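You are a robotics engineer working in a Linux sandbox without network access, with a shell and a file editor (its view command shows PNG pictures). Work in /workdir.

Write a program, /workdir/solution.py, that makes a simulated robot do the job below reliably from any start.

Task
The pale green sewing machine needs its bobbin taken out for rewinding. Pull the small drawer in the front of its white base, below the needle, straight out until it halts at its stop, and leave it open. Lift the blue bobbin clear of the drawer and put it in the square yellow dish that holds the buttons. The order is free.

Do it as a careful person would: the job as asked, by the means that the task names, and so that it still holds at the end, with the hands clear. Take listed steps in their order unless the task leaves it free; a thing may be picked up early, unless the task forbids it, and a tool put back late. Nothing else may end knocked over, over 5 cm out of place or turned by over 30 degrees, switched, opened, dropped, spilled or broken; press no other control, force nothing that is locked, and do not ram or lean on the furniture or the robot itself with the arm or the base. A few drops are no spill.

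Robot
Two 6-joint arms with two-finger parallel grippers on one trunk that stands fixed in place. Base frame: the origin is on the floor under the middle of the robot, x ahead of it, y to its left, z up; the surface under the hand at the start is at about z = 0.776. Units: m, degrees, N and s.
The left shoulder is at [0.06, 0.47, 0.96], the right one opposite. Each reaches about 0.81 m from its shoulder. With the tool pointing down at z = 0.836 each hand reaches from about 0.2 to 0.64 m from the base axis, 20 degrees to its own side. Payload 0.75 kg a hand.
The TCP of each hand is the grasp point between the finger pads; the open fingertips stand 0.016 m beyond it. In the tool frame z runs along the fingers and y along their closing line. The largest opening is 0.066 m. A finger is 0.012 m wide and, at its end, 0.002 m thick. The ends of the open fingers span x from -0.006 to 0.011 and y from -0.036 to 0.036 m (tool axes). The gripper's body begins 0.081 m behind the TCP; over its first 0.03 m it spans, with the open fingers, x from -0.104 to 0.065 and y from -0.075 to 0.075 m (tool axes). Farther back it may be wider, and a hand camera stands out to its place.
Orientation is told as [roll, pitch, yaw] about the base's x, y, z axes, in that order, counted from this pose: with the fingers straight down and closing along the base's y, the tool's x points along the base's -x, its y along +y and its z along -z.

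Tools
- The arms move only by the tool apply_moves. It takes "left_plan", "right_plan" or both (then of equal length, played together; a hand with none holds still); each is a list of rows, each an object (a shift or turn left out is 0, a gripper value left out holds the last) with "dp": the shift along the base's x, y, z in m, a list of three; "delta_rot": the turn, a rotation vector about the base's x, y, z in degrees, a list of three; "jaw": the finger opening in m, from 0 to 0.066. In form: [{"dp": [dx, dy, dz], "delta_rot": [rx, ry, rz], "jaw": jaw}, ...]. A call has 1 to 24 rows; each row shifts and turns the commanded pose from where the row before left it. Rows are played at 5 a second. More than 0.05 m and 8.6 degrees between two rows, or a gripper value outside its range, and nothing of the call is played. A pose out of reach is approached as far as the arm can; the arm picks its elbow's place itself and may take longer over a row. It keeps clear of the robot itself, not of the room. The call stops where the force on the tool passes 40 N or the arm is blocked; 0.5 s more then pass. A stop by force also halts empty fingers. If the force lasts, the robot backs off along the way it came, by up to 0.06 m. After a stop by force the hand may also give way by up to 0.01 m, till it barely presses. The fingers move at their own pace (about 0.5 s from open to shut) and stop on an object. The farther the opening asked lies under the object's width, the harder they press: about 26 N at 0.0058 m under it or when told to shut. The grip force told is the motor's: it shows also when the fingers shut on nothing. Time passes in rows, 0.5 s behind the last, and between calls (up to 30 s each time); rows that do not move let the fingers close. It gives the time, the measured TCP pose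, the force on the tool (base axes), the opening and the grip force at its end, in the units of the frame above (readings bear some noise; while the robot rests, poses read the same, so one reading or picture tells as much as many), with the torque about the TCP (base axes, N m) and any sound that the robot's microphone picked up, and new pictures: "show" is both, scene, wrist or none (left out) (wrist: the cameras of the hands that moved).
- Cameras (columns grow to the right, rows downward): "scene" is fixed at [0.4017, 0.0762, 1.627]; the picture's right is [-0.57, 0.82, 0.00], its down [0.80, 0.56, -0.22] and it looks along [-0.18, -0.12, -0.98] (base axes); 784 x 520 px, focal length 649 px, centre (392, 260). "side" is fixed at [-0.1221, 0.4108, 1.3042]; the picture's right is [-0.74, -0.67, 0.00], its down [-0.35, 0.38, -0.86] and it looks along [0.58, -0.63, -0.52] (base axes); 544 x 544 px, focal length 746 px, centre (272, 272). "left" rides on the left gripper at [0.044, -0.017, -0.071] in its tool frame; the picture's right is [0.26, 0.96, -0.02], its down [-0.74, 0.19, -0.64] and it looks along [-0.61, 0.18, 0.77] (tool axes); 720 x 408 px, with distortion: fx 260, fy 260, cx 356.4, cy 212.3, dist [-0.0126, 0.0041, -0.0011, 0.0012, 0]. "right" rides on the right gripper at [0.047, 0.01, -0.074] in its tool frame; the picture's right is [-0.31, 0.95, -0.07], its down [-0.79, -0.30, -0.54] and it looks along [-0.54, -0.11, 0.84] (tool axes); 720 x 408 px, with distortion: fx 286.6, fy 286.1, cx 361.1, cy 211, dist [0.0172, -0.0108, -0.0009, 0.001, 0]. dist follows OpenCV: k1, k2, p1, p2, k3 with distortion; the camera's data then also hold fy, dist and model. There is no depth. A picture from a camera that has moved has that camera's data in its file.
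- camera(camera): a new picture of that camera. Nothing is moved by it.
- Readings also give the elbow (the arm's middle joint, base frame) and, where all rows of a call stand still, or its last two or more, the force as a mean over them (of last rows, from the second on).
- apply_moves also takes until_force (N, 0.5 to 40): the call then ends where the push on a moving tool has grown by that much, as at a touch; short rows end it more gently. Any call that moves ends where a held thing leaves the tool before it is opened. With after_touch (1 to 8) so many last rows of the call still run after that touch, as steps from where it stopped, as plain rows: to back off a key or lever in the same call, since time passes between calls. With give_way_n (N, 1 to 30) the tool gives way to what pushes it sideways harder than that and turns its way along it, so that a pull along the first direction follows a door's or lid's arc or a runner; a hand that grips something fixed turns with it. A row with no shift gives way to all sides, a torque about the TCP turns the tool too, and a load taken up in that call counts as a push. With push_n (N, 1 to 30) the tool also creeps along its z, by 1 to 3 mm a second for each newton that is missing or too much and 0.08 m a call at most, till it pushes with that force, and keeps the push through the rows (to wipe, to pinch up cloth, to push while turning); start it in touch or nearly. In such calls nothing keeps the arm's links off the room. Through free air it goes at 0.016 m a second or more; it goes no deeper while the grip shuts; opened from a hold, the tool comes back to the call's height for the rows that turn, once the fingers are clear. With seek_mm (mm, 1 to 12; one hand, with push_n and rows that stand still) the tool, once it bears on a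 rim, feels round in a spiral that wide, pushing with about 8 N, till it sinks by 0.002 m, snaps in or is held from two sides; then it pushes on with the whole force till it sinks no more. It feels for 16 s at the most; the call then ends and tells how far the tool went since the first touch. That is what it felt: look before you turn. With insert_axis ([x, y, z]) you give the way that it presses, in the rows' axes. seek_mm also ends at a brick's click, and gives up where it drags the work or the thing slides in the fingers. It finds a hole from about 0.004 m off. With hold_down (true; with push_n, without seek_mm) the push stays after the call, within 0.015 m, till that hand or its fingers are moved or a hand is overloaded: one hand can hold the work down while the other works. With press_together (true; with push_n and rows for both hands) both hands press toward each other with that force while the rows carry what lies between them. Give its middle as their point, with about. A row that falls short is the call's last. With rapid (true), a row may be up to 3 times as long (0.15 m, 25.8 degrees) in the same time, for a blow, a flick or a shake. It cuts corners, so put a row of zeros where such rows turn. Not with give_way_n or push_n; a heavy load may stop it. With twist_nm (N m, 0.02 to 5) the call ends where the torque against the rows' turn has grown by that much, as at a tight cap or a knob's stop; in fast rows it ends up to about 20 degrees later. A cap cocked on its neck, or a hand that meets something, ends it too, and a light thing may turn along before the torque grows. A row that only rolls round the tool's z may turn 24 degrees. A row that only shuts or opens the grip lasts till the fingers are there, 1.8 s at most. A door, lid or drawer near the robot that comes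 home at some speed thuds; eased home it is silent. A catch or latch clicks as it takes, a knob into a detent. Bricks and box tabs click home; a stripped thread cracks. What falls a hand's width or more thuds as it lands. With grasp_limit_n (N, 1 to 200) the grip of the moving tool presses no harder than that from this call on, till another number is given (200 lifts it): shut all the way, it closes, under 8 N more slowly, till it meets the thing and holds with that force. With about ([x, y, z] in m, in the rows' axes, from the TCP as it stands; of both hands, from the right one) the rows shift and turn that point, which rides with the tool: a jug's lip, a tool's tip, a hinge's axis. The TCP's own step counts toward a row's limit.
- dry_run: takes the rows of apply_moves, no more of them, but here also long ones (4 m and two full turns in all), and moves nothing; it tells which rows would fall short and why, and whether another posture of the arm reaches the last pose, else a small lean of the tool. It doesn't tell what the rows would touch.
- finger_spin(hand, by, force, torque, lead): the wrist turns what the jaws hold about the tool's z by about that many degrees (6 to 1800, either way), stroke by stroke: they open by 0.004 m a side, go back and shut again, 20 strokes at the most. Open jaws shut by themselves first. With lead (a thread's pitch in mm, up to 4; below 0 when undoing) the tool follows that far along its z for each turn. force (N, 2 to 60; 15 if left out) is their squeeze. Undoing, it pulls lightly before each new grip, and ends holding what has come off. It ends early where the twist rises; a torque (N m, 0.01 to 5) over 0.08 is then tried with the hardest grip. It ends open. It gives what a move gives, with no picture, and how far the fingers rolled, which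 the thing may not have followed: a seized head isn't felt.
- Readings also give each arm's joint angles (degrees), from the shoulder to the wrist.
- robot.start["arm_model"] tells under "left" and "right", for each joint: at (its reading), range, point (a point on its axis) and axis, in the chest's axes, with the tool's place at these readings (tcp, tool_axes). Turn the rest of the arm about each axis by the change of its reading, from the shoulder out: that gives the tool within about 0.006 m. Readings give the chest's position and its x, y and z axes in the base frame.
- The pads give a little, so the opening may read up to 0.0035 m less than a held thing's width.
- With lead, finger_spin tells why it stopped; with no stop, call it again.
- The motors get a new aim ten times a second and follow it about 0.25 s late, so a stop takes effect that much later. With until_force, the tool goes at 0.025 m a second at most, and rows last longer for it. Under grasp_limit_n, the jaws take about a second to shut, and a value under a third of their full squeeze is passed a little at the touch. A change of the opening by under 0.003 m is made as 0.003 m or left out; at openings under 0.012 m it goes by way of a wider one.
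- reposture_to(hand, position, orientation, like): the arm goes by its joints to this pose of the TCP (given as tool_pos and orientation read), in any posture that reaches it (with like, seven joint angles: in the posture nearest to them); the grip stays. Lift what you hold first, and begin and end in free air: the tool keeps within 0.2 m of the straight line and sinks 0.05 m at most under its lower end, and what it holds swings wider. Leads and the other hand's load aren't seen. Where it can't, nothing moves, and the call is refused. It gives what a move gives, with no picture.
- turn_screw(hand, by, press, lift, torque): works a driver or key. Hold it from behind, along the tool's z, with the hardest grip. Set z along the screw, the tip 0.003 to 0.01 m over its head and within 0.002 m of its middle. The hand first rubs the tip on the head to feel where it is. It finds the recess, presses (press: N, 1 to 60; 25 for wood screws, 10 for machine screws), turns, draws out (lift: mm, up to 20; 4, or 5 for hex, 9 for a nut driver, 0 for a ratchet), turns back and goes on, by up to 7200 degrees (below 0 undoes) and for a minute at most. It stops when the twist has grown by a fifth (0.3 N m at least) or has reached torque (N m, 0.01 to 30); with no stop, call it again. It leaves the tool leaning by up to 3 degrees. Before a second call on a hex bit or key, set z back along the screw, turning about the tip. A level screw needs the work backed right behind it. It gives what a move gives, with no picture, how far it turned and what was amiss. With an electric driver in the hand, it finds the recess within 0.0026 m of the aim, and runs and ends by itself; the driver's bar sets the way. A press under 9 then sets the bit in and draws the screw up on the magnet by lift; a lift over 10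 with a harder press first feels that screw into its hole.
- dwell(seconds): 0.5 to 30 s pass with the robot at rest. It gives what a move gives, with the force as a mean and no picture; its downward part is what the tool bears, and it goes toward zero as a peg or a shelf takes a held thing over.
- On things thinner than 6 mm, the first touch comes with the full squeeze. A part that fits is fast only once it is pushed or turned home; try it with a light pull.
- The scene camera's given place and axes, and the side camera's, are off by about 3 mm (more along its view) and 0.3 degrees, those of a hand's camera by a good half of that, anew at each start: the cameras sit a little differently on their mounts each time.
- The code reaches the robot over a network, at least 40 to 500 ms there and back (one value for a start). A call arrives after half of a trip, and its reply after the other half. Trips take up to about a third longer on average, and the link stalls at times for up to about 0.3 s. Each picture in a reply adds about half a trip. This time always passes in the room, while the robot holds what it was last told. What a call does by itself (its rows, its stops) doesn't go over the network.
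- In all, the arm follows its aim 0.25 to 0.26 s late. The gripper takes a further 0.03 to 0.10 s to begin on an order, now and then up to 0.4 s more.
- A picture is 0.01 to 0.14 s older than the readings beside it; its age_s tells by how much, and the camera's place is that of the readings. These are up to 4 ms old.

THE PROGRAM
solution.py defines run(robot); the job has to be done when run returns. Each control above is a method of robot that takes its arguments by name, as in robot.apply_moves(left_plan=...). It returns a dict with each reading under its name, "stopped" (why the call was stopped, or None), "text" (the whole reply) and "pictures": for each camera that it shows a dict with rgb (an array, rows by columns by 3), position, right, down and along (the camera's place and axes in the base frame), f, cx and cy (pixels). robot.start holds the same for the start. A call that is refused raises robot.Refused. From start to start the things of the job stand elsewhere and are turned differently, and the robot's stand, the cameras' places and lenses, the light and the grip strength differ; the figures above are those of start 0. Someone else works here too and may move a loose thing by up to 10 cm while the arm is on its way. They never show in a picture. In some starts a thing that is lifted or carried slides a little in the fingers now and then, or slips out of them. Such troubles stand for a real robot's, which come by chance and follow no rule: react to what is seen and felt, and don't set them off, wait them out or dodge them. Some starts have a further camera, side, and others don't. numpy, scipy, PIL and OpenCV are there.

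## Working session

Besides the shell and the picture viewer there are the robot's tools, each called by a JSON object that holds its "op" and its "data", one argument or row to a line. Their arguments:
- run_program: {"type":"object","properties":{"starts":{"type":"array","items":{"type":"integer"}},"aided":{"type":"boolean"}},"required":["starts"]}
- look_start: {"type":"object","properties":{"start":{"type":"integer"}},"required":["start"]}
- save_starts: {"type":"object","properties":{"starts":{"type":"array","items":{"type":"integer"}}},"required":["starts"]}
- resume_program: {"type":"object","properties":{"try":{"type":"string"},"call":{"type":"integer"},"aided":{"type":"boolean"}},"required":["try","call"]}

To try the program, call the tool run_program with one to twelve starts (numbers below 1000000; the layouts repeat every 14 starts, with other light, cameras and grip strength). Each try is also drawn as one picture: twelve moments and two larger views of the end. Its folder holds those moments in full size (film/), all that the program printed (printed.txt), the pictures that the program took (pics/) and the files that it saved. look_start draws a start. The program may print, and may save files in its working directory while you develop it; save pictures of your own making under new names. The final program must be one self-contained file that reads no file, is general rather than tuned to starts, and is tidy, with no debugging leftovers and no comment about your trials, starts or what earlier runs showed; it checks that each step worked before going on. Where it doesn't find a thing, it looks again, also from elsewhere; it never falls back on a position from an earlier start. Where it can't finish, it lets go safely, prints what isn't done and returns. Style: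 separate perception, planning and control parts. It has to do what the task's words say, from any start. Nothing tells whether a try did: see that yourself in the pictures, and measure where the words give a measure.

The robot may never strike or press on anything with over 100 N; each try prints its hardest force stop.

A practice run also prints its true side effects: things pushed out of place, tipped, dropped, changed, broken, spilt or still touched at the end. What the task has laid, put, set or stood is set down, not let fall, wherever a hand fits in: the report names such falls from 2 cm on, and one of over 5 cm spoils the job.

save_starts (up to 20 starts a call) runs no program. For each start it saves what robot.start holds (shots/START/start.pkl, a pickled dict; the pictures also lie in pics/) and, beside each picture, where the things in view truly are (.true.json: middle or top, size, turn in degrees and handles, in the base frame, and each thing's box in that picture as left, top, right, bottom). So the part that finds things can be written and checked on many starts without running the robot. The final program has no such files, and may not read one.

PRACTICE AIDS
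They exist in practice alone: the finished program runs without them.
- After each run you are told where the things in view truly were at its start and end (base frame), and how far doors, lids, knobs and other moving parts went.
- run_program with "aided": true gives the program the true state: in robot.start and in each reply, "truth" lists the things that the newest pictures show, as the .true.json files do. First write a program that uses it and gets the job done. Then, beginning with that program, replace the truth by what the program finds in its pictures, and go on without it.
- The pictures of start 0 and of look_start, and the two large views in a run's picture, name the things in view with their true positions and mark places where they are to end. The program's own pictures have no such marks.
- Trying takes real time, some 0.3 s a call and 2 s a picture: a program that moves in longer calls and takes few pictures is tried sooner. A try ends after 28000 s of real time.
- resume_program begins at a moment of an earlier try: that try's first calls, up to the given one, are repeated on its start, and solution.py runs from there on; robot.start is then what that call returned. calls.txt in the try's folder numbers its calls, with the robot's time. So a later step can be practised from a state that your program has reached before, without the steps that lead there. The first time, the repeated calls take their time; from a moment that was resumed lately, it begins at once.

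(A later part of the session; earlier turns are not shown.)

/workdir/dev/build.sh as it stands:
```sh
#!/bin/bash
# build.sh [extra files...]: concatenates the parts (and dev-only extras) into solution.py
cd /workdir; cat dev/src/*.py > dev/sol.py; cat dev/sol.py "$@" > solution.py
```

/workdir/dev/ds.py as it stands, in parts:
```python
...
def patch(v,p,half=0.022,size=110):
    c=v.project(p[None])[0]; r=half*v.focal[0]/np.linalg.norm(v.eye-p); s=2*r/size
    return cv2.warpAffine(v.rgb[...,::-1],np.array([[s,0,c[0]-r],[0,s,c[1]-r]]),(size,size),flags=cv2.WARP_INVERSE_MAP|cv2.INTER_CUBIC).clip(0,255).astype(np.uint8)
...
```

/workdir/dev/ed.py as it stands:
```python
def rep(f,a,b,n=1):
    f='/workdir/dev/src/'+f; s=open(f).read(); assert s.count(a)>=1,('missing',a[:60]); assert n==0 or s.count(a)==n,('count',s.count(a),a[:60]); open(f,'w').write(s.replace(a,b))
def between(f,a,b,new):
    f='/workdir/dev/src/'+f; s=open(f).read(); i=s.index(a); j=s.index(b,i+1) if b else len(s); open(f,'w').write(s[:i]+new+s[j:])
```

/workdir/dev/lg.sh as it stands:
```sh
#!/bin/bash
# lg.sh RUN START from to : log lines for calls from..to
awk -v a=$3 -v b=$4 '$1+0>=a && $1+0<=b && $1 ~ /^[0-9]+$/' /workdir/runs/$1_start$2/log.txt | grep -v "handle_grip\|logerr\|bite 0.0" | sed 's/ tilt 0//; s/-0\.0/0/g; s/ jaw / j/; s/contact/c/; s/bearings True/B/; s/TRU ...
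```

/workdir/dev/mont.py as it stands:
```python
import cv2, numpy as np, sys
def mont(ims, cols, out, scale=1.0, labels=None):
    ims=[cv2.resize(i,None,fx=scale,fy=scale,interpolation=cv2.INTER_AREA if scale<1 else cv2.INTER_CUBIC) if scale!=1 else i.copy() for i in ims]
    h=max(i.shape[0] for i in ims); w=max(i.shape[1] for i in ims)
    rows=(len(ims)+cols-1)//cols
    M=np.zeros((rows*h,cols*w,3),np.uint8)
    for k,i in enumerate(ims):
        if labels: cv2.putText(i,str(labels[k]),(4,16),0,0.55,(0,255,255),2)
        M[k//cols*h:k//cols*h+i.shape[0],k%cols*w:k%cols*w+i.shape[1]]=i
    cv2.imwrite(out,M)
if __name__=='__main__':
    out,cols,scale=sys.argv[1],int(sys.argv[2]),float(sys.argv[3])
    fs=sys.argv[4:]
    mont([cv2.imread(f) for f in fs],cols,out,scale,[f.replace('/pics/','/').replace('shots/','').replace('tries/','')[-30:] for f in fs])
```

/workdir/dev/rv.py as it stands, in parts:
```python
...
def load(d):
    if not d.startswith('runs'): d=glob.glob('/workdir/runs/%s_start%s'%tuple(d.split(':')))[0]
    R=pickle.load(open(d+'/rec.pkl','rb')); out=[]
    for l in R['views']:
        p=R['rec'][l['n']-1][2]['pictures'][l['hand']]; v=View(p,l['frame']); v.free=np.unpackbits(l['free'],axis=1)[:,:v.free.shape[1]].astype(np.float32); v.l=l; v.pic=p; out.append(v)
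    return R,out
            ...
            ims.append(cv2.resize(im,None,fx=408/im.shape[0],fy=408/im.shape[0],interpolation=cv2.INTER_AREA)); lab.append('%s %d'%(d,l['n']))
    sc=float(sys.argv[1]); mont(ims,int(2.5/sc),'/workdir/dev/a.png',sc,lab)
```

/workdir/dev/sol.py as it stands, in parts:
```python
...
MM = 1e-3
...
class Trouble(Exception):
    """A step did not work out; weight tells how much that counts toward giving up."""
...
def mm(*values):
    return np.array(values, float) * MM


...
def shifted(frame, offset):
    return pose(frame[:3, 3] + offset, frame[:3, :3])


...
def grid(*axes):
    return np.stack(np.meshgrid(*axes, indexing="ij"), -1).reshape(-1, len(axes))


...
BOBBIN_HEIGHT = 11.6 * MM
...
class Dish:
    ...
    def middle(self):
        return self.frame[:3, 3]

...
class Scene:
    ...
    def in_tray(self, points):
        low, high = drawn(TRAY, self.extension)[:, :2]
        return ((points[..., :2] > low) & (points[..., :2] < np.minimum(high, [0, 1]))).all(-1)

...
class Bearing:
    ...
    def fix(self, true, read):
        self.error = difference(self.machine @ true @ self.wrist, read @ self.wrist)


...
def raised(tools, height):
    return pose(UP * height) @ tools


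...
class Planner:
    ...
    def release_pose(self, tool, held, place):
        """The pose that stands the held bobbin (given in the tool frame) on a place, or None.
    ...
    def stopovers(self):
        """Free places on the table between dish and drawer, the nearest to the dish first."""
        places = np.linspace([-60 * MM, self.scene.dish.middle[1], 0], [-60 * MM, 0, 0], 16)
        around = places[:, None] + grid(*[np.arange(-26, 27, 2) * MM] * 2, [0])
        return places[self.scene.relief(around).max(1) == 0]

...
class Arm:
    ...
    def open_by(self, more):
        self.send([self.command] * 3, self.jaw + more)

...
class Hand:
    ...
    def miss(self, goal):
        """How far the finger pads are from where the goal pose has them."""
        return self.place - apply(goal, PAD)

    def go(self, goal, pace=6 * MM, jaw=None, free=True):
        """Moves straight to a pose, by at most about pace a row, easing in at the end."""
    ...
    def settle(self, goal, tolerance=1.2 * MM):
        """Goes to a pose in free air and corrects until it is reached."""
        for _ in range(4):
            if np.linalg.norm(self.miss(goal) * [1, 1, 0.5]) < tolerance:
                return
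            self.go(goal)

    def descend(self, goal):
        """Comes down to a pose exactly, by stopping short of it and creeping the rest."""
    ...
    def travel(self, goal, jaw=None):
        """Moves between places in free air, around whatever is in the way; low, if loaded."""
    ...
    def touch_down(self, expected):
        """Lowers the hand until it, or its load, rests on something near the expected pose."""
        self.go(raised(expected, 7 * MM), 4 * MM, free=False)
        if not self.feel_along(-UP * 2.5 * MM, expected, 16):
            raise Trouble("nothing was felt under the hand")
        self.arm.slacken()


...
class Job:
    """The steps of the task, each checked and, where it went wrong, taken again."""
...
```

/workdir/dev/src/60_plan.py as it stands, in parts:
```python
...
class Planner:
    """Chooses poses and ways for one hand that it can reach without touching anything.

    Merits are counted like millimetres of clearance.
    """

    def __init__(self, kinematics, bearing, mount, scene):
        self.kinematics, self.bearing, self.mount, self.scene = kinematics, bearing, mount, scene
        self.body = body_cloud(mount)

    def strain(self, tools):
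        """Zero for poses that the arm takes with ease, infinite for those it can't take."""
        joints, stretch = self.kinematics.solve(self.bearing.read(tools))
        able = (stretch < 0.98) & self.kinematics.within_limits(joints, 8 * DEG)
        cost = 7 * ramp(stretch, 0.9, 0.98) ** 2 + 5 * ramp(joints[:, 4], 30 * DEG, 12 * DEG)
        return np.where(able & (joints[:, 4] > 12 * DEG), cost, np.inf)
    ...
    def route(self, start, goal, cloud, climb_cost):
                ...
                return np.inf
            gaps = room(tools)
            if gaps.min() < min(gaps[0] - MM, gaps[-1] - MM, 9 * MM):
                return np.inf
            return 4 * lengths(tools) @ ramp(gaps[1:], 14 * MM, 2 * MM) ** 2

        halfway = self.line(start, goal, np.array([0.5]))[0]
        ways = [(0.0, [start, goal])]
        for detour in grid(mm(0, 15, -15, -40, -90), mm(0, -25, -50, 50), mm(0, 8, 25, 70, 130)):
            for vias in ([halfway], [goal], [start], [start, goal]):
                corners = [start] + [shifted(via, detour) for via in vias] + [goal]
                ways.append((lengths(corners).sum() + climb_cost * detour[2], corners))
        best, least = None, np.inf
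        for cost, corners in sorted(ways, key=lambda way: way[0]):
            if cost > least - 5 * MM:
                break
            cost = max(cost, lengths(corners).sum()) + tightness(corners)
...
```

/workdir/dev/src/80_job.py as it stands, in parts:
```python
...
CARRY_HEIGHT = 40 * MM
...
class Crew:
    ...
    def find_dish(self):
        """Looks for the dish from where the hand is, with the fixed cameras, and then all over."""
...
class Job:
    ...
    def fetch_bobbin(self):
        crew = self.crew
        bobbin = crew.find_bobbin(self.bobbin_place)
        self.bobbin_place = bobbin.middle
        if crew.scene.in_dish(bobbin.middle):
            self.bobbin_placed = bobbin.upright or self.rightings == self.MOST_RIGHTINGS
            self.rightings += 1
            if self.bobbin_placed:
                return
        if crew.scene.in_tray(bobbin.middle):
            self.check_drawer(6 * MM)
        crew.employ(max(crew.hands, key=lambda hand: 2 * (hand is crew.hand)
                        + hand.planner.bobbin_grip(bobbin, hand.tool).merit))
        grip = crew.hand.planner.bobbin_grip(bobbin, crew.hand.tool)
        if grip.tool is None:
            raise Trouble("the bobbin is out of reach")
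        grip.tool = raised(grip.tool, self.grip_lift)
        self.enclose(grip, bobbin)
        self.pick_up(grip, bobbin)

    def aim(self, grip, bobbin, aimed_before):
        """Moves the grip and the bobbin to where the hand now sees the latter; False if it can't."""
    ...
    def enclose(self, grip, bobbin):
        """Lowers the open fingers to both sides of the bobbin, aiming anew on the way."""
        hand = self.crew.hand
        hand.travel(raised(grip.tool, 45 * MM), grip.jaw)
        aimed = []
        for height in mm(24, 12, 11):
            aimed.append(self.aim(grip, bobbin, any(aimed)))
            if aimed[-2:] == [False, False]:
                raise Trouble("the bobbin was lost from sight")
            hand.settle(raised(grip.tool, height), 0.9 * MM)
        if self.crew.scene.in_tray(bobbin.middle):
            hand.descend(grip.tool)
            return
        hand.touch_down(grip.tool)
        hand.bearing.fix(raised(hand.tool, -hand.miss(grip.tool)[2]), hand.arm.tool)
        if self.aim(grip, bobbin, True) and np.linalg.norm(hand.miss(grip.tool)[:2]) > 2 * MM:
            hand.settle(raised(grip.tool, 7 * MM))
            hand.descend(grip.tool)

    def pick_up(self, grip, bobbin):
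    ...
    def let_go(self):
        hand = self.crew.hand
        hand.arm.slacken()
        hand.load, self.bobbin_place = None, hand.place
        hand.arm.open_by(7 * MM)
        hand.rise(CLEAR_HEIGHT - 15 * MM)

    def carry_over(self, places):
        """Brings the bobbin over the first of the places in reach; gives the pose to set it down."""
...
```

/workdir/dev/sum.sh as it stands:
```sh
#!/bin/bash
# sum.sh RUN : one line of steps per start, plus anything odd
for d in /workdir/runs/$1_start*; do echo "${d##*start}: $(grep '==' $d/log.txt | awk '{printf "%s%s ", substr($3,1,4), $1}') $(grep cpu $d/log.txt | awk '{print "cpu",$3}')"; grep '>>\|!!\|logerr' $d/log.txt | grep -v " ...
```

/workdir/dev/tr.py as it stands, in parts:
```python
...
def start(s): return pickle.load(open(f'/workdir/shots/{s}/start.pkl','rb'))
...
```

```bash
cd /workdir/dev && cat > tmp.py <<'EOF'
from rv import *; from ds import patch
ims=[]
for d,n,p in (('017:9',136,(-101,-188.5,9.3)),('017:9',57,(-21,-1.4,21)),('017:2',73,(-109.5,-100,9.3)),('017:9',101,(-106,-180,13)),('017:9',104,(-106,-180,13))):
    R,V=load(d); v=[v for v in V if v.l['n']==n][0]; ims.append(patch(v,mm(*p),.02,280))
mont(ims,5,'/workdir/dev/a.png')
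EOF
python tmp.py
```

```text
(no output)
```

View /workdir/dev/a.png

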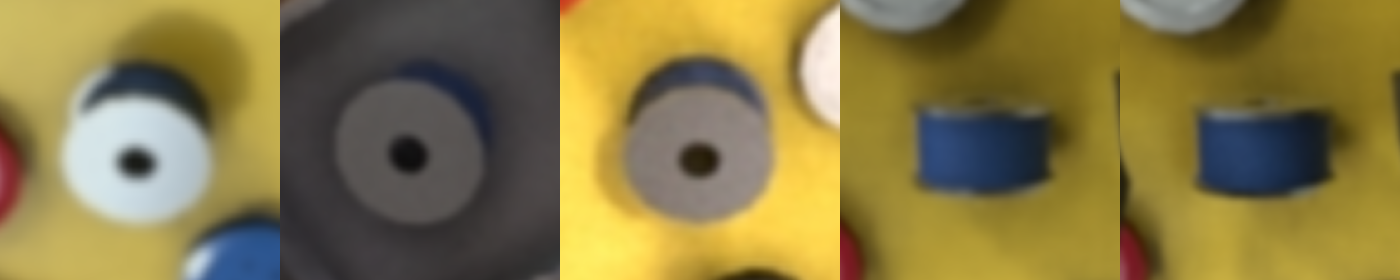

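```bash
cd /workdir && grep MOVED runs/*/log.txt | cut -c1-150 | head -30; cd dev; cat > tmp.py <<'EOF'
from ed import *
rep('80_job.py','''        if self.crew.scene.in_tray(bobbin.middle):
            hand.descend(grip.tool)
            return
        hand.touch_down(grip.tool)
        hand.bearing.fix(raised(hand.tool, -hand.miss(grip.tool)[2]), hand.arm.tool)
        if self.aim(grip, bobbin, True) and np.linalg.norm(hand.miss(grip.tool)[:2]) > 2 * MM:
            hand.settle(raised(grip.tool, 7 * MM))
            hand.descend(grip.tool)
''','''        if not self.crew.scene.in_tray(bobbin.middle):
            # Away from the drawer the height is found by touch, and the fingers kept just above it.
            hand.touch_down(grip.tool)
            hand.bearing.fix(raised(hand.tool, -hand.miss(grip.tool)[2] - 1.2 * MM), hand.arm.tool)
            self.aim(grip, bobbin, True)
            hand.settle(raised(grip.tool, 7 * MM))
        hand.descend(grip.tool)
''')
EOF
python tmp.py
```

```text
runs/009_start2/log.txt: 63 !! MOVED button saucer [0.336, 0.06, 0.8] [0.339, 0.057, 0.8]
runs/010_start4/log.txt: 99 !! MOVED sewing machine needle bar [0.541, -0.003, 0.898] [0.535, -0.005, 0.899]
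runs/010_start4/log.txt: 99 !! MOVED sewing machine presser foot [0.566, 0.037, 0.898] [0.559, 0.036, 0.899]
runs/010_start4/log.txt: 99 !! MOVED sewing machine [0.534, -0.127, 0.923] [0.53, -0.129, 0.924]
runs/011_start7/log.txt:225 !! MOVED thread spool [0.449, -0.359, 0.804] [0.454, -0.364, 0.806]
runs/011_start7/log.txt:227 !! MOVED thread spool [0.454, -0.365, 0.807] [0.453, -0.357, 0.804]
runs/011_start7/log.txt:238 !! MOVED thread spool [0.454, -0.36, 0.805] [0.468, -0.361, 0.804]
runs/011_start7/log.txt:249 !! MOVED thread spool [0.468, -0.36, 0.804] [0.473, -0.367, 0.804]
runs/011_start7/log.txt:251 !! MOVED thread spool [0.473, -0.367, 0.804] [0.491, -0.371, 0.804]
runs/011_start7/log.txt:263 !! MOVED thread spool [0.492, -0.372, 0.804] [0.499, -0.38, 0.804]
runs/011_start7/log.txt:265 !! MOVED thread spool [0.499, -0.38, 0.804] [0.515, -0.389, 0.804]
runs/011_start7/log.txt:277 !! MOVED thread spool [0.517, -0.391, 0.804] [0.524, -0.401, 0.804]
runs/011_start7/log.txt:279 !! MOVED thread spool [0.524, -0.401, 0.804] [0.547, -0.405, 0.804]
runs/011_start7/log.txt:291 !! MOVED thread spool [0.548, -0.407, 0.804] [0.556, -0.417, 0.804]
runs/011_start7/log.txt:293 !! MOVED thread spool [0.556, -0.417, 0.804] [0.578, -0.422, 0.804]
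runs/011_start7/log.txt:295 !! MOVED thread spool [0.58, -0.422, 0.804] [0.582, -0.426, 0.804]
runs/017_start9/log.txt:116 !! MOVED button saucer [0.381, -0.114, 0.782] [0.391, -0.112, 0.782]
```

```bash
cd /workdir && cat > dev/hook_mix.py <<'EOF'

# dev only: no side camera; the dish is believed 9 cm from where it is when the carry begins
_run2=run
def run(robot):
    robot.start['pictures'].pop('side',None); _run2(robot)
_deliver=Job.deliver_bobbin
def deliver_bobbin(j):
    if not _ST.get('laid'):
        _ST['laid']=True; d=j.crew.scene.dish; off=mm(0,-90,0) if d.middle[1]>-.2 else mm(-20,85,0)
        d.frame=shifted(d.frame,off); d.free_spot=d.free_spot+off
    _deliver(j)
Job.deliver_bobbin=deliver_bobbin
EOF
dev/build.sh dev/rec.py dev/hook_mix.py
```

```text
(no output)
```

{"op": "run_program", "data": {
  "starts": [32,27,101,37],
  "aided": true
}}

```text
start 32: the program ran to its end; ended at 315 s after 127 calls; force stops 0; side effects: none; picture: runs/018_start32/film.png
truly, at the start (base frame, m): sewing machine bobbin drawer middle [0.471, 0.005, 0.801], slid to 0.0 (shut 0.0, open 0.055); button saucer top [0.338, -0.102, 0.785], turned -57.0 degrees; sewing machine start button middle [0.464, -0.241, 0.881], slid to -0.0 (shut 0.0, open 0.003); sewing button middle [0.329, -0.138, 0.788], turned -57.0 degrees; button saucer middle [0.338, -0.102, 0.792], turned -57.0 degrees; sewing button middle [0.303, -0.093, 0.788], turned -57.0 degrees; sewing button middle [0.372, -0.11, 0.788], turned -57.0 degrees; sewing machine middle [0.534, -0.127, 0.923], turned -96.0 degrees; sewing machine power switch middle [0.451, -0.295, 0.878], turned to -0.0 degrees (shut 0.0, open 36.0); sewing button middle [0.346, -0.066, 0.788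], turned -57.0 degrees; sewing machine bobbin winder middle [0.532, -0.263, 1.059], slid to 0.0 (shut 0.0, open 0.02); sewing machine hand wheel middle [0.516, -0.346, 0.991], turned to 0.0 degrees (shut 0.0, open 360.0); sewing machine presser foot middle [0.566, 0.037, 0.898], slid to 0.0 (shut 0.0, open 0.012); denim patch middle [0.462, 0.244, 0.783], its own corners [[0.533, 0.173, 0.784], [0.532, 0.311, 0.783], [0.394, 0.313, 0.783], [0.396, 0.176, 0.784]], 100% lying open; thread spool middle [0.348, -0.42, 0.803], turned 84.0 degrees; empty bobbin middle [0.362, -0.482, 0.787], turned 84.0 degrees
truly, at the end (base frame, m): sewing machine bobbin drawer middle [0.416, 0.01, 0.801], slid to 0.055 (shut 0.0, open 0.055); fitted bobbin middle [0.383, -0.103, 0.794], turned 103.0 degrees; button saucer top [0.341, -0.102, 0.785], turned -57.0 degrees; thread spool middle [0.348, -0.42, 0.803], turned 84.0 degrees; empty bobbin middle [0.362, -0.482, 0.787], turned 84.0 degrees; sewing machine hand wheel middle [0.516, -0.346, 0.991], turned to 0.0 degrees (shut 0.0, open 360.0); denim patch middle [0.462, 0.244, 0.783], its own corners [[0.533, 0.173, 0.784], [0.532, 0.311, 0.783], [0.394, 0.313, 0.783], [0.396, 0.176, 0.784]], 100% lying open; sewing machine power switch middle [0.451, -0.295, 0.878], turned to -0.0 degrees (shut 0.0, open 36.0); sewing machine bobbin winder middle [0.532, -0.263, 1.059], slid to 0.0 (shut 0.0, open 0.02); water distiller start button middle [0.33, -0.845, 0.884], slid to -0.0 (shut 0.0, open 0.003); sewing machine start button middle [0.464, -0.241, 0.881], slid to -0.0 (shut 0.0, open 0.003); handkerchief middle [0.515, 0.45, 0.782], its own corners [[0.595, 0.331, 0.784], [0.634, 0.524, 0.782], [0.44, 0.564, 0.784], [0.401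, 0.371, 0.784]], 100% lying open; sewing machine presser foot middle [0.566, 0.037, 0.898], slid to 0.0 (shut 0.0, open 0.012); distilled water jug middle [0.376, -0.913, 0.927], turned 104.0 degrees; sewing button middle [0.349, -0.066, 0.788], turned -57.0 degrees
truly, parts that move: sewing machine bobbin drawer slides from 0 (shut) to 55 (open) mm: 0 at the start, 0 to 55 on the way, 55 at the end; sewing machine start button slides from 0 (shut) to 3 (open) mm: -0 at the start, -0 to -0 on the way, -0 at the end; sewing machine power switch turns from 0 (shut) to 36 (open) degrees: -0 at the start, -0 to -0 on the way, -0 at the end; sewing machine bobbin winder slides from 0 (shut) to 20 (open) mm: 0 at the start, 0 to 0 on the way, 0 at the end; sewing machine hand wheel turns from 0 (shut) to 360 (open) degrees: 0 at the start, 0 to 0 on the way, 0 at the end; sewing machine presser foot slides from 0 (shut) to 12 (open) mm: 0 at the start, 0 to 0 on the way, 0 at the end; sewing machine needle bar slides from 0 (shut) to 12 (open) mm: -0 at the start, -0 to -0 on the way, -0 at the end; water distiller start button slides from 0 (shut) to 3 (open) mm: -0 at the start, -0 to -0 on the way, -0 at the end
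Setback: the bobbin was lost from sight
Setback: the drawer has slid back from its stop
Done: the drawer is open to its stop and the bobbin lies in the dish.

start 27: the program ran to its end; ended at 299 s after 127 calls; force stops 0; side effects: none; picture: runs/018_start27/film.png
truly, at the start (base frame, m): sewing machine bobbin drawer middle [0.499, -0.026, 0.799], slid to 0.0 (shut 0.0, open 0.055); button saucer top [0.405, -0.208, 0.782], turned -50.0 degrees; sewing machine start button middle [0.545, -0.268, 0.879], slid to -0.0 (shut 0.0, open 0.003); sewing button middle [0.368, -0.203, 0.785], turned -50.0 degrees; button saucer middle [0.405, -0.208, 0.789], turned -50.0 degrees; sewing button middle [0.409, -0.171, 0.785], turned -50.0 degrees; sewing button middle [0.4, -0.245, 0.785], turned -50.0 degrees; sewing button middle [0.44, -0.212, 0.785], turned -50.0 degrees; sewing machine bobbin winder middle [0.616, -0.275, 1.057], slid to 0.0 (shut 0.0, open 0.02); sewing machine middle [0.589, -0.142, 0.921], turned -84.0 degrees; sewing machine needle bar middle [0.57, -0.019, 0.896], slid to -0.0 (shut 0.0, open 0.012); sewing machine power switch middle [0.543, -0.323, 0.876], turned to -0.0 degrees (shut 0.0, open 36.0); sewing machine presser foot middle [0.586, 0.026, 0.896], slid to 0.0 (shut 0.0, open 0.012); denim patch middle [0.44, 0.206, 0.781], its own corners [[0.525, 0.151, 0.782], [0.494, 0.286, 0.781], [0.359, 0.259, 0.781], [0.39, 0.125, 0.782]], 100% lying open; sewing machine hand wheel middle [0.618, -0.359, 0.989], turned to 0.0 degrees (shut 0.0, open 360.0); thread spool middle [0.47, -0.467, 0.802], turned 96.0 degrees
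truly, at the end (base frame, m): sewing machine bobbin drawer middle [0.445, -0.033, 0.799], slid to 0.055 (shut 0.0, open 0.055); fitted bobbin middle [0.406, -0.208, 0.789], turned 66.0 degrees; button saucer top [0.405, -0.208, 0.782], turned -50.0 degrees; handkerchief middle [0.448, 0.418, 0.78], its own corners [[0.551, 0.319, 0.781], [0.549, 0.516, 0.78], [0.35, 0.514, 0.782], [0.353, 0.317, 0.782]], 100% lying open; thread spool middle [0.47, -0.467, 0.802], turned 96.0 degrees; empty bobbin middle [0.496, -0.525, 0.785], turned 96.0 degrees; sewing machine power switch middle [0.543, -0.323, 0.876], turned to -0.0 degrees (shut 0.0, open 36.0); sewing machine hand wheel middle [0.618, -0.359, 0.989], turned to 0.0 degrees (shut 0.0, open 360.0); denim patch middle [0.44, 0.206, 0.781], its own corners [[0.525, 0.151, 0.782], [0.494, 0.286, 0.781], [0.359, 0.259, 0.781], [0.39, 0.125, 0.782]], 100% lying open; sewing machine start button middle [0.545, -0.268, 0.879], slid to -0.0 (shut 0.0, open 0.003); sewing button middle [0.401, -0.245, 0.785], turned -50.0 degrees; sewing machine bobbin winder middle [0.616, -0.275, 1.057], slid to 0.0 (shut 0.0, open 0.02)
truly, parts that move: sewing machine bobbin drawer slides from 0 (shut) to 55 (open) mm: 0 at the start, 0 to 55 on the way, 55 at the end; sewing machine start button slides from 0 (shut) to 3 (open) mm: -0 at the start, -0 to -0 on the way, -0 at the end; sewing machine bobbin winder slides from 0 (shut) to 20 (open) mm: 0 at the start, 0 to 0 on the way, 0 at the end; sewing machine needle bar slides from 0 (shut) to 12 (open) mm: -0 at the start, -0 to -0 on the way, -0 at the end; sewing machine power switch turns from 0 (shut) to 36 (open) degrees: -0 at the start, -0 to -0 on the way, -0 at the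 end; sewing machine presser foot slides from 0 (shut) to 12 (open) mm: 0 at the start, 0 to 0 on the way, 0 at the end; sewing machine hand wheel turns from 0 (shut) to 360 (open) degrees: 0 at the start, 0 to 0 on the way, 0 at the end
Setback: the drawer has slid back from its stop
Done: the drawer is open to its stop and the bobbin lies in the dish.

start 101: the program ran to its end; ended at 282 s after 113 calls; force stops 0; side effects: none; picture: runs/018_start101/film.png
truly, at the start (base frame, m): sewing machine bobbin drawer middle [0.549, 0.527, 0.807], slid to 0.0 (shut 0.0, open 0.055); button saucer top [0.455, 0.433, 0.79], turned -2.0 degrees; distilled water jug middle [0.497, -0.394, 0.941], turned 107.0 degrees; water distiller start button middle [0.449, -0.329, 0.89], slid to -0.0 (shut 0.0, open 0.003); sewing button middle [0.431, 0.46, 0.793], turned -2.0 degrees; sewing button middle [0.429, 0.41, 0.793], turned -2.0 degrees; button saucer middle [0.455, 0.433, 0.797], turned -2.0 degrees; sewing button middle [0.48, 0.456, 0.793], turned -2.0 degrees; sewing button middle [0.479, 0.406, 0.793], turned -2.0 degrees; water distiller middle [0.597, -0.422, 0.982], turned -93.0 degrees; distiller boiler pot middle [0.67, -0.426, 1.012], turned 87.0 degrees; water distiller condenser lid middle [0.669, -0.426, 1.116], turned to -0.0 degrees (shut 0.0, open 95.0); sewing machine start button middle [0.554, 0.282, 0.887], slid to -0.0 (shut 0.0, open 0.003); sewing machine needle bar middle [0.62, 0.523, 0.904], slid to -0.0 (shut 0.0, open 0.012); sewing machine middle [0.619, 0.398, 0.929], turned -93.0 degrees; towel warmer start button middle [0.463, -0.763, 0.947], slid to -0.0 (shut 0.0, open 0.003)
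truly, at the end (base frame, m): sewing machine bobbin drawer middle [0.494, 0.53, 0.807], slid to 0.055 (shut 0.0, open 0.055); fitted bobbin middle [0.455, 0.434, 0.797], turned -171.0 degrees; button saucer top [0.456, 0.436, 0.79], turned -2.0 degrees; water distiller start button middle [0.449, -0.329, 0.89], slid to -0.0 (shut 0.0, open 0.003); distilled water jug middle [0.497, -0.394, 0.941], turned 107.0 degrees; denim patch middle [0.529, 0.766, 0.789], its own corners [[0.604, 0.698, 0.79], [0.595, 0.836, 0.789], [0.458, 0.831, 0.789], [0.467, 0.695, 0.79]], 100% lying open; water distiller middle [0.597, -0.422, 0.982], turned -93.0 degrees; distiller boiler pot middle [0.67, -0.426, 1.012], turned 87.0 degrees; water distiller condenser lid middle [0.669, -0.426, 1.116], turned to -0.0 degrees (shut 0.0, open 95.0); handkerchief middle [0.572, 0.974, 0.788], its own corners [[0.658, 0.859, 0.79], [0.688, 1.054, 0.788], [0.492, 1.084, 0.79], [0.462, 0.89, 0.79]], 100% lying open; empty bobbin middle [0.464, 0.036, 0.793], turned 87.0 degrees; sewing button middle [0.433, 0.462, 0.793], turned -2.0 degrees
truly, parts that move: sewing machine bobbin drawer slides from 0 (shut) to 55 (open) mm: 0 at the start, 0 to 55 on the way, 55 at the end; water distiller start button slides from 0 (shut) to 3 (open) mm: -0 at the start, -0 to -0 on the way, -0 at the end; water distiller condenser lid turns from 0 (shut) to 95 (open) degrees: -0 at the start, -0 to -0 on the way, -0 at the end; sewing machine start button slides from 0 (shut) to 3 (open) mm: -0 at the start, -0 to -0 on the way, -0 at the end; sewing machine needle bar slides from 0 (shut) to 12 (open) mm: -0 at the start, -0 to -0 on the way, -0 at the end; towel warmer start button slides from 0 (shut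) to 3 (open) mm: -0 at the start, -0 to -0 on the way, -0 at the end; sewing machine bobbin winder slides from 0 (shut) to 20 (open) mm: 0 at the start, 0 to 0 on the way, 0 at the end; sewing machine hand wheel turns from 0 (shut) to 360 (open) degrees: 0 at the start, 0 to 0 on the way, 0 at the end
Done: the drawer is open to its stop and the bobbin lies in the dish.

start 37: the program ran to its end; ended at 221 s after 78 calls; force stops 0; side effects: none; picture: runs/018_start37/film.png
truly, at the start (base frame, m): sewing machine bobbin drawer middle [0.484, 0.081, 0.792], slid to 0.0 (shut 0.0, open 0.055); button saucer top [0.38, -0.114, 0.776], turned -105.0 degrees; sewing machine presser foot middle [0.572, 0.131, 0.889], slid to 0.0 (shut 0.0, open 0.012); denim patch middle [0.43, 0.314, 0.774], its own corners [[0.513, 0.258, 0.775], [0.485, 0.393, 0.774], [0.35, 0.369, 0.774], [0.378, 0.235, 0.775]], 100% lying open; sewing button middle [0.363, -0.081, 0.778], turned -105.0 degrees; sewing button middle [0.347, -0.131, 0.778], turned -105.0 degrees; button saucer middle [0.38, -0.114, 0.782], turned -105.0 degrees; sewing button middle [0.413, -0.096, 0.778], turned -105.0 degrees; sewing button middle [0.397, -0.145, 0.778], turned -105.0 degrees; sewing machine start button middle [0.524, -0.161, 0.873], slid to -0.0 (shut 0.0, open 0.003); sewing machine middle [0.571, -0.036, 0.915], turned -85.0 degrees; sewing machine bobbin winder middle [0.595, -0.17, 1.05], slid to 0.0 (shut 0.0, open 0.02); sewing machine power switch middle [0.521, -0.217, 0.869], turned to -0.0 degrees (shut 0.0, open 36.0); sewing machine hand wheel middle [0.596, -0.254, 0.983], turned to 0.0 degrees (shut 0.0, open 360.0); handkerchief middle [0.442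, 0.527, 0.773], its own corners [[0.544, 0.425, 0.775], [0.545, 0.622, 0.773], [0.347, 0.625, 0.775], [0.345, 0.428, 0.775]], 100% lying open; thread spool middle [0.444, -0.359, 0.787], turned 95.0 degrees
truly, at the end (base frame, m): sewing machine bobbin drawer middle [0.429, 0.076, 0.792], slid to 0.055 (shut 0.0, open 0.055); fitted bobbin middle [0.423, -0.117, 0.785], turned -134.0 degrees; button saucer top [0.381, -0.113, 0.776], turned -105.0 degrees; denim patch middle [0.43, 0.314, 0.774], its own corners [[0.513, 0.258, 0.775], [0.485, 0.393, 0.774], [0.35, 0.369, 0.774], [0.378, 0.235, 0.775]], 100% lying open; thread spool middle [0.444, -0.359, 0.787], turned 95.0 degrees; empty bobbin middle [0.47, -0.417, 0.778], turned 95.0 degrees; handkerchief middle [0.442, 0.527, 0.773], its own corners [[0.544, 0.425, 0.775], [0.545, 0.622, 0.773], [0.347, 0.625, 0.775], [0.345, 0.428, 0.775]], 100% lying open; sewing machine hand wheel middle [0.596, -0.254, 0.983], turned to 0.0 degrees (shut 0.0, open 360.0); sewing machine power switch middle [0.521, -0.217, 0.869], turned to -0.0 degrees (shut 0.0, open 36.0); sewing machine presser foot middle [0.572, 0.131, 0.889], slid to 0.0 (shut 0.0, open 0.012); sewing machine start button middle [0.524, -0.161, 0.873], slid to -0.0 (shut 0.0, open 0.003); sewing machine bobbin winder middle [0.595, -0.17, 1.05], slid to 0.0 (shut 0.0, open 0.02); sewing machine needle bar middle [0.555, 0.087, 0.89], slid to -0.0 (shut 0.0, open 0.012); sewing button middle [0.398, -0.145, 0.778], turned -105.0 degrees; sewing button middle [0.348, -0.131, 0.778], turned -105.0 degrees; button saucer middle [0.381, -0.113, 0.782], turned -105.0 degrees
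truly, parts that move: sewing machine bobbin drawer slides from 0 (shut) to 55 (open) mm: 0 at the start, 0 to 55 on the way, 55 at the end; sewing machine presser foot slides from 0 (shut) to 12 (open) mm: 0 at the start, 0 to 0 on the way, 0 at the end; sewing machine start button slides from 0 (shut) to 3 (open) mm: -0 at the start, -0 to -0 on the way, -0 at the end; sewing machine bobbin winder slides from 0 (shut) to 20 (open) mm: 0 at the start, 0 to 0 on the way, 0 at the end; sewing machine power switch turns from 0 (shut) to 36 (open) degrees: -0 at the start, -0 to -0 on the way, -0 at the end; sewing machine hand wheel turns from 0 (shut) to 360 (open) degrees: 0 at the start, 0 to 0 on the way, 0 at the end; sewing machine needle bar slides from 0 (shut) to 12 (open) mm: -0 at the start, -0 to -0 on the way, -0 at the end
Done: the drawer is open to its stop and the bobbin lies in the dish.
```

```bash
cd /workdir && dev/sum.sh 018; dev/lg.sh 018 37 46 75 | grep -v "creep\|urge\|bobbin_grip L" | cut -c1-125; dev/lg.sh 018 32 28 96 | grep -v "creep\|urge" | cut -c1-125
```

```text
101: surv0 open13 find34 fetc35 fetc61 deli82 deli89 fetc101 fini103  cpu 34
27: surv0 open6 fetc28 fetc56 deli77 deli81 fetc93 fini95 open100 fini122  cpu 48
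 97 >> Setback: the drawer has slid back from its stop
32: surv0 open6 fetc29 deli57 fetc73 fetc90 fini95 open101 fini122  cpu 50
 86 >> Setback: the bobbin was lost from sight
 97 >> Setback: the drawer has slid back from its stop
37: surv0 open6 fetc33 deli56 fetc70 fini73  cpu 29
 46 picture T (-35.3 -1.3 20.0)
 46 B q 0.88 ext 55.2 T 55.0 jump (0 0.2 0.4) (0.0 0 0.1)
 46 bobbin (-35.4 -1.4 21.0) up c0.42 T (-35.3 -1.3 20.0)
 47 go l (-35.2 -1.5 33.8) h-0 p20 r0 miss (-0.4 0.1 -0.1) j26.0 
 48 go l (-35.2 -1.5 26.3) h-0 p20 r0 miss (-0.2 1.2 -0.3) j26.0 c
 51 descended (-35.2 -1.5 22.8) miss (0.6 -1.9 0.0)
 52 picture T (-35.3 -1.3 20.0)
 53 shut (7,) -> 19.0 8.7 (-34.6 -3.4 22.9)
 53 bite 9.7
 54 shut () -> 18.5 29.9 (-35.1 -3.6 22.7)
 55 go l (-35.1 -3.6 36.7) h-0 p20 r-1 miss (-0.7 -0.6 -0.5) j18.5 c
 56 go l (-35.1 -3.6 47.5) h-0 p20 r-1 miss (-0.7 -0.6 -0.5) j18.5 
 56 == deliver_bobbin
 57 go l (-50.8 -4.1 72.0) h-0 p20 r-1 miss (-0.3 -1.0 -0.5) j18.5 
 59 go l (-75.0 -183.8 74.9) h-50 p35 r-8 miss (-0.7 1.3 -3.0) j18.5 
 60 go l (-60.0 -183.8 49.9) h-50 p35 r-8 miss (-0.5 1.3 -3.0) j18.5 
 61 go l (-60.0 -183.8 16.9) h-50 p35 r-8 miss (-0.3 0 1.4) j18.5 c
 69 open_by (0.007,) -> 25.5 0.0 (-58.9 -188.1 18.3)
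 70 go l (-58.9 -188.1 59.4) h-51 p36 r-8 miss (-1.1 1.3 -3.1) j25.5 c
 70 == fetch_bobbin
 71 go l (-78.1 -204.8 77.1) h10 p2 r-37 miss (0 1.0 -1.9) j65.5 
 72 go l (-66.2 -172.7 97.8) h75 p-40 r-15 miss (0.1 0.2 -2.0) j65.5 
 73 picture T (-59.6 -191.9 12.0) tilt 15
 73 bearings False q 0.00 ext 55.2 T 55.0 jump (0.0 0.0 0.0) (0.0 0.0 0.0)
 73 dish ('(-94.6 -182.7 0.7)', '(-94.6 -182.7 4.2)', 'c0.83') T (-101.1 -184.3 9.0)
 73 bobbin (-52.4 -191.4 9.3) up c0.92 T (-59.6 -191.9 12.0) tilt 15
 73 == finish
 75 go l (-41.1 18.3 83.4) h60 p-40 r-30 miss (1.3 0.3 -0.4) j65.5 
 28 go r (-45.0 15.7 79.0) h-60 p-10 r15 miss (-0.4 0 1.3) j65.9 
 29 picture T (-38.1 4.9 21.0)
 29 B q 0.94 ext 55.2 T 55.0 jump (-5.6 -3.2 -1.8) (-0.9 1.0 1.0)
 29 == fetch_bobbin
 30 go r (-45.0 15.7 79.0) h-60 p-10 r15 miss (-0.2 -0.6 0.6) j65.9 
 31 picture T (-38.1 4.9 21.0)
 31 B q 0.97 ext 55.2 T 55.0 jump (0 -0.1 -0.2) (0.1 0.1 0)
 31 bobbin (-37.5 5.1 21.0) up c0.84 T (-38.1 4.9 21.0)
 31 bobbin_grip L h180 p-10 r0 j26.2 merit -6.9
 31 bobbin_grip R h180 p-5 r-8 j26.2 merit -9.1
 35 go l (-126.5 10.3 117.8) h0 p-10 r-15 miss (-0.9 0.9 -1.8) j65.9 
 36 picture T (-38.1 4.9 21.0)
 36 B q 1.00 ext 55.0 T 55.0 jump (-0.2 -5.5 4.8) (-1.8 0.6 3.0)
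 36 bobbin_grip L h180 p-10 r0 j26.2 merit -7.1
 39 go l (-35.5 5.1 67.1) h180 p-10 r0 miss (-0.3 -2.0 -1.0) j25.9 
 40 picture T (-38.1 4.9 21.0)
 40 B q 0.86 ext 55.2 T 55.0 jump (1.3 -1.4 -0.3) (-0.8 -0.1 -0.7)
 40 bobbin (-36.8 4.8 21.0) up c0.92 T (-38.1 4.9 21.0)
 41 go l (-34.8 4.8 46.1) h180 p-10 r0 miss (-0.6 0.3 -2.1) j25.9 
 42 go l (-34.8 4.8 46.1) h180 p-10 r0 miss (1.2 -1.4 3.1) j25.9 
 43 go l (-34.8 4.8 46.1) h180 p-10 r0 miss (0.5 -0.3 -0.3) j25.9 
 44 picture T (-38.1 4.9 21.0)
 44 B q 0.84 ext 55.3 T 55.0 jump (0.3 0.3 0.1) (0 0.0 0.1)
 44 bobbin (-36.7 4.7 21.0) up c0.80 T (-38.1 4.9 21.0)
 45 go l (-34.8 4.7 34.1) h180 p-10 r0 miss (-0.7 -1.2 0.9) j25.9 
 46 go l (-34.8 4.7 34.1) h180 p-10 r0 miss (0.6 0.3 0.3) j25.9 
 47 picture T (-38.1 4.9 21.0)
 47 B q 0.85 ext 55.4 T 55.0 jump (0.1 -0.1 -0.1) (-0.1 0.0 0.0)
 47 bobbin (-37.1 4.7 21.0) up c0.84 T (-38.1 4.9 21.0)
 48 go l (-35.1 4.7 33.1) h180 p-10 r0 miss (-0.5 -0.4 0.2) j25.9 
 49 go l (-35.1 4.7 25.6) h180 p-10 r0 miss (-0.2 0 0) j25.9 c
 52 descended (-35.1 4.7 22.1) miss (1.0 -0.5 -0.1)
 53 picture T (-38.1 4.9 21.0)
 54 shut (7,) -> 19.2 5.7 (-32.1 6.1 21.9)
 54 bite 5.6
 55 shut () -> 18.6 19.7 (-32.1 5.9 21.8)
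 56 go l (-32.1 5.9 35.8) h-180 p-10 r0 miss (-2.0 0.3 -2.8) j18.6 c
 57 go l (-32.1 5.9 46.6) h-180 p-10 r0 miss (-0.8 0.6 -2.3) j18.6 
 57 == deliver_bobbin
 58 go l (-47.9 6.5 114.3) h-180 p-10 r0 miss (-2.1 -0.4 -2.6) j18.6 
 62 go l (-73.5 -116.5 119.1) h110 p-20 r-4 miss (-1.3 -1.6 -0.7) j18.6 
 63 go l (-58.5 -116.5 49.1) h110 p-20 r-4 miss (-0.3 0.9 -2.4) j18.6 
 64 go l (-58.5 -116.5 16.1) h110 p-20 r-4 miss (0.1 -1.4 2.3) j18.6 c
 72 open_by (0.007,) -> 25.6 0.0 (-56.1 -121.0 17.1)
 73 go l (-56.1 -121.0 57.9) h110 p-22 r-5 miss (-0.8 1.0 -2.8) j25.6 c
 73 == fetch_bobbin
 74 go l (-29.0 -97.2 93.3) h120 p-40 r15 miss (0 0.4 -2.4) j65.6 
 75 picture T (-57.6 -115.8 13.0) tilt 15
 75 B q 0.85 ext 55.2 T 53.7 jump (-1.3 0.6 1.2) (0.2 0 0.6)
 75 dish ('(-100.0 -121.2 2.6)', '(-100.0 -121.2 6.1)', 'c0.76') T (-99.5 -119.2 11.0)
 75 bobbin (-60.7 -131.3 13.1) (-0.1 1.0 0.0) c0.50 T (-57.6 -115.8 13.0) tilt 15
 75 bobbin_grip L h-76 p35 r8 j26.2 merit -10.7
 75 bobbin_grip R h104 p-20 r-4 j26.2 merit -4.6
 79 go r (-120.9 -14.9 114.4) h-0 p-10 r15 miss (-0.2 -0.5 0.4) j65.9 
 80 picture T (-57.6 -115.8 13.0) tilt 15
 80 B q 1.00 ext 53.4 T 53.7 jump (0.9 -3.3 -1.1) (-0.2 0.4 0.9)
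 80 bobbin_grip R h104 p-20 r-4 j26.2 merit -4.6
 82 go r (-60.7 -131.3 57.0) h104 p-20 r-4 miss (0.0 0.1 0.4) j25.9 
 83 picture T (-57.6 -115.8 13.0) tilt 15
 83 B q 0.98 ext 53.5 T 53.7 jump (3.3 2.4 1.2) (0.2 -2.2 -1.6)
 83 bobbin (-56.9 -114.1 9.3) up c0.72 T (-57.6 -115.8 13.0) tilt 15
 84 go r (-60.7 -131.3 36.0) h104 p-20 r-4 miss (0.1 1.0 0.2) j25.9 
 85 go r (-60.7 -131.3 36.0) h104 p-20 r-4 miss (-0.3 0.5 -0.3) j25.9 
 86 picture T (-57.6 -115.8 13.0) tilt 15
 86 B q 0.78 ext 53.5 T 53.7 jump (0 -0.2 0.0) (0 0.1 0.0)
 86 bobbin (-56.9 -113.7 9.3) up c0.64 T (-57.6 -115.8 13.0) tilt 15
 86 >> Setback: the bobbin was lost from sight
 88 open_by (0.007,) -> 33.0 0.1 (-61.1 -131.3 35.5)
 89 go r (-61.1 -131.3 72.9) h104 p-20 r-4 miss (-1.5 1.0 -1.0) j33.0 c
 90 == fetch_bobbin
 91 go r (-98.1 -146.9 65.3) h105 p-10 r0 miss (-0.1 0.4 -1.0) j65.9 
 92 picture T (-57.6 -115.8 13.0) tilt 15
 92 B q 0.98 ext 53.5 T 53.7 jump (-1.7 -0.7 -0.6) (-0.3 0.4 0.1)
 92 dish ('(-98.8 -119.5 0.6)', '(-98.8 -119.5 4.1)', 'c0.75') T (-99.5 -119.2 11.0)
 92 bobbin None T (-57.6 -115.8 13.0) tilt 15
 94 go r (-73.1 -117.5 65.3) h-165 p-10 r0 miss (1.3 -0.7 -1.9) j65.9 
 95 picture T (-57.6 -115.8 13.0) tilt 15
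 95 B q 0.86 ext 53.5 T 53.7 jump (-1.7 -0.7 2.9) (-0.1 0.8 0.0)
 95 dish ('(-98.1 -120.9 2.8)', '(-98.1 -120.9 6.3)', 'c0.77') T (-99.5 -119.2 11.0)
 95 bobbin (-57.1 -116.9 9.3) up c0.90 T (-57.6 -115.8 13.0) tilt 15
 95 == finish
 96 go r (-16.2 -21.7 79.9) h165 p-20 r-15 miss (0.2 0.0 -0.3) j65.9 
```

```bash
cd /workdir/dev; cat > tmp.py <<'EOF'
from ed import *
between('80_job.py','    def carry_over(self, places):','def run(robot)','''    def carry_over(self, spots):
        """Brings the bobbin over the first spot in reach, else over a stopover on the table.

        Gives the pose that sets it down there.
        """
        hand = self.crew.hand
        for place in [*spots, *hand.planner.stopovers()]:
            release = hand.planner.release_pose(hand.tool, hand.load, place)
            if release is not None:
                hand.travel(raised(release, CARRY_HEIGHT - place[2]))
                if hand.arm.jaw < BOBBIN_HEIGHT - 4 * MM:
                    raise Trouble("the bobbin is no longer held")
                return release
        raise Trouble("there is nowhere to set the bobbin down")

    def deliver_bobbin(self):
        """Sets the bobbin into the dish, or where the other hand can take it on from."""
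        crew = self.crew
        spot = crew.scene.dish.free_spot
        self.carry_over([spot])
        crew.find_dish()
        shift = crew.scene.dish.free_spot - spot
        if np.linalg.norm(shift) < 20 * MM:
            crew.hand.touch_down(self.carry_over([spot + 0.6 * shift, spot]))
            self.let_go()


''')
EOF
python tmp.py; cd ..; for d in runs/01[3-6]_start*; do echo -n "${d##*/}: "; awk '/== deliver/{f=1} /open_by|== fetch/{f=0} f && $2=="go"{gsub(/[()]/,""); printf "%s[%d %d %d %s %s %s] ",$3,$4,$5,$6,$7,$8,$9}' $d/log.txt | cut -c1-170; echo; done | grep -v '^$'
```

```text
013_start0: l[-52 -112 46 h163 p-15 r2] l[-83 -179 48 h137 p-19 r4] l[-82 -179 36 h137 p-19 r4] l[-82 -179 18 h137 p-19 r4] 
013_start10: r[-99 -240 47 h-14 p30 r-0] r[-98 -240 47 h-14 p30 r0] r[-98 -240 48 h-14 p30 r1] r[-99 -240 48 h-14 p30 r1] r[-98 -240 48 h-14 p30 r1] r[-99 -241 48 h-14 p30 r1] r[-98 -
013_start13: r[-35 -49 46 h-165 p-15 r-0] r[-96 -170 47 h-165 p-15 r-0] r[-96 -170 36 h-165 p-15 r-0] r[-96 -170 18 h-165 p-15 r-0] 
013_start3: l[-38 -46 45 h173 p-5 r-0] l[-67 -98 46 h163 p-5 r-0] l[-69 -98 34 h163 p-5 r-0] l[-69 -98 16 h163 p-5 r-0] 
013_start5: r[-66 -180 47 h3 p32 r3] r[-81 -263 48 h-5 p30 r4] r[-82 -262 48 h-5 p30 r4] r[-82 -262 48 h-5 p30 r4] r[-82 -261 48 h-5 p30 r4] r[-82 -262 48 h-5 p30 r4] r[-82 -262 48 h
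013_start7: r[-37 -24 56 h15 p30 r8] r[-83 -260 50 h-25 p30 r8] r[-85 -254 37 h-25 p30 r8] r[-85 -254 19 h-25 p30 r8] 
014_start15: r[-19 -30 45 h180 p-1 r-0] r[-79 -325 45 h180 p-1 r-0] r[-78 -324 45 h180 p-1 r-1] r[-78 -324 16 h180 p-1 r-1] 
014_start16: l[-32 -53 45 h-180 p0 r-0] l[-102 -94 45 h-130 p0 r-0] l[-103 -93 45 h-130 p0 r-0] l[-103 -93 16 h-130 p0 r-0] 
014_start18: l[-36 -19 69 h-180 p-10 r-0] l[-101 -121 49 h110 p-23 r-2] l[-100 -121 49 h110 p-23 r-2] l[-100 -121 21 h110 p-23 r-2] 
014_start20: r[-102 -222 49 h-15 p35 r4] r[-105 -221 49 h-15 p35 r5] r[-105 -221 18 h-15 p35 r5] 
014_start22: l[-62 -105 49 h-25 p27 r-1] l[-77 -218 50 h-67 p43 r4] l[-82 -215 50 h-57 p42 r4] l[-82 -215 17 h-57 p42 r4] 
014_start23: l[-47 -25 71 h0 p20 r-0] l[-101 -185 48 h-60 p25 r-3] l[-100 -185 48 h-60 p25 r-3] l[-100 -185 18 h-60 p25 r-3] 
014_start25: l[-33 -43 45 h180 p-5 r-0] l[-105 -161 47 h100 p-12 r-5] l[-102 -160 47 h100 p-12 r-5] l[-102 -160 17 h100 p-12 r-5] 
014_start26: r[-69 -121 48 h-163 p-15 r0] r[-92 -142 47 h-167 p-15 r-0] r[-91 -141 47 h-167 p-15 r-0] r[-91 -141 18 h-167 p-15 r-0] 
015_start101: l[-41 -50 47 h173 p-5 r-0] l[-69 -99 47 h163 p-5 r-0] l[-69 -99 47 h163 p-5 r0] l[-69 -99 18 h163 p-5 r0] 
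015_start103: r[-67 -157 47 h3 p32 r3] r[-83 -263 48 h-5 p30 r4] r[-84 -260 48 h-5 p30 r4] r[-84 -260 21 h-5 p30 r4] 
015_start105: l[-57 -132 48 h-29 p25 r0] l[-60 -168 48 h-60 p30 r0] l[-60 -168 15 h-60 p30 r0] 
015_start107: l[-50 -26 71 h0 p20 r-0] l[-104 -183 48 h-60 p25 r-3] l[-102 -182 48 h-60 p25 r-3] l[-102 -182 18 h-60 p25 r-3] 
015_start109: l[-35 -43 45 h-180 p0 r-4] 
015_start111: r[-34 -51 47 h-180 p-20 r0] r[-96 -171 50 h170 p-20 r0] r[-96 -170 50 h170 p-20 r0] r[-96 -170 20 h170 p-20 r0] 
016_start101: l[-39 -47 47 h173 p-5 r-0] l[-71 -99 46 h160 p-5 r0] l[-70 -98 46 h160 p-5 r0] l[-70 -98 16 h160 p-5 r0] 
016_start105: l[-36 -52 47 h-7 p30 r-0] l[-60 -168 47 h-60 p30 r0] l[-60 -168 14 h-60 p30 r0] r[-85 -251 46 h180 p-15 r0] r[-85 -251 46 h180 p-15 r0] r[-85 -251 13 h180 p-15 r0] 
016_start109: l[-34 -43 45 h-180 p-5 r-0] l[-104 -156 47 h130 p-10 r0] l[-102 -158 47 h130 p-10 r0] l[-102 -158 17 h130 p-10 r0] 
016_start7: r[-40 -23 56 h15 p30 r8] r[-85 -260 50 h-10 p25 r4] r[-87 -253 50 h-10 p25 r4] r[-87 -253 20 h-10 p25 r4] 
```

```bash
cd /workdir/dev; cat > tmp.py <<'EOF'
from ed import *
rep('60_plan.py','grid(mm(0, 15, -15, -40, -90), mm(0, -25, -50, 50), mm(0, 8, 25, 70, 130))','self.DETOURS')
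rep('60_plan.py','''    Merits are counted like millimetres of clearance.
    """
''','''    Merits are counted like millimetres of clearance.
    """

    DETOURS = grid(mm(0, 15, -15, -25, -40, -90), mm(0, -25, -50, 50), mm(0, 8, 16, 25, 70, 130))
''')
rep('80_job.py','2 * (hand is crew.hand)','3 * (hand is crew.hand)')
EOF
python tmp.py; cat > hook_drop.py <<'EOF'

# dev only: the first carry lets the bobbin go part of the way to the dish
_deliver=Job.deliver_bobbin
def deliver_bobbin(j):
    if not _ST.get('laid'):
        _ST['laid']=True; h=j.crew.hand; k=int(abs(j.crew.robot.start['left_tool_pos'][0])*1e4)%3
        h.go(shifted(h.tool,(mm(-24,(-22,-36,-48)[k],0)-h.place)*[1,1,0]))
        h.arm.open_by(8*MM); raise Trouble('test drop')
    _deliver(j)
Job.deliver_bobbin=deliver_bobbin
EOF
./build.sh dev/rec.py dev/hook_drop.py
```

```text
(no output)
```

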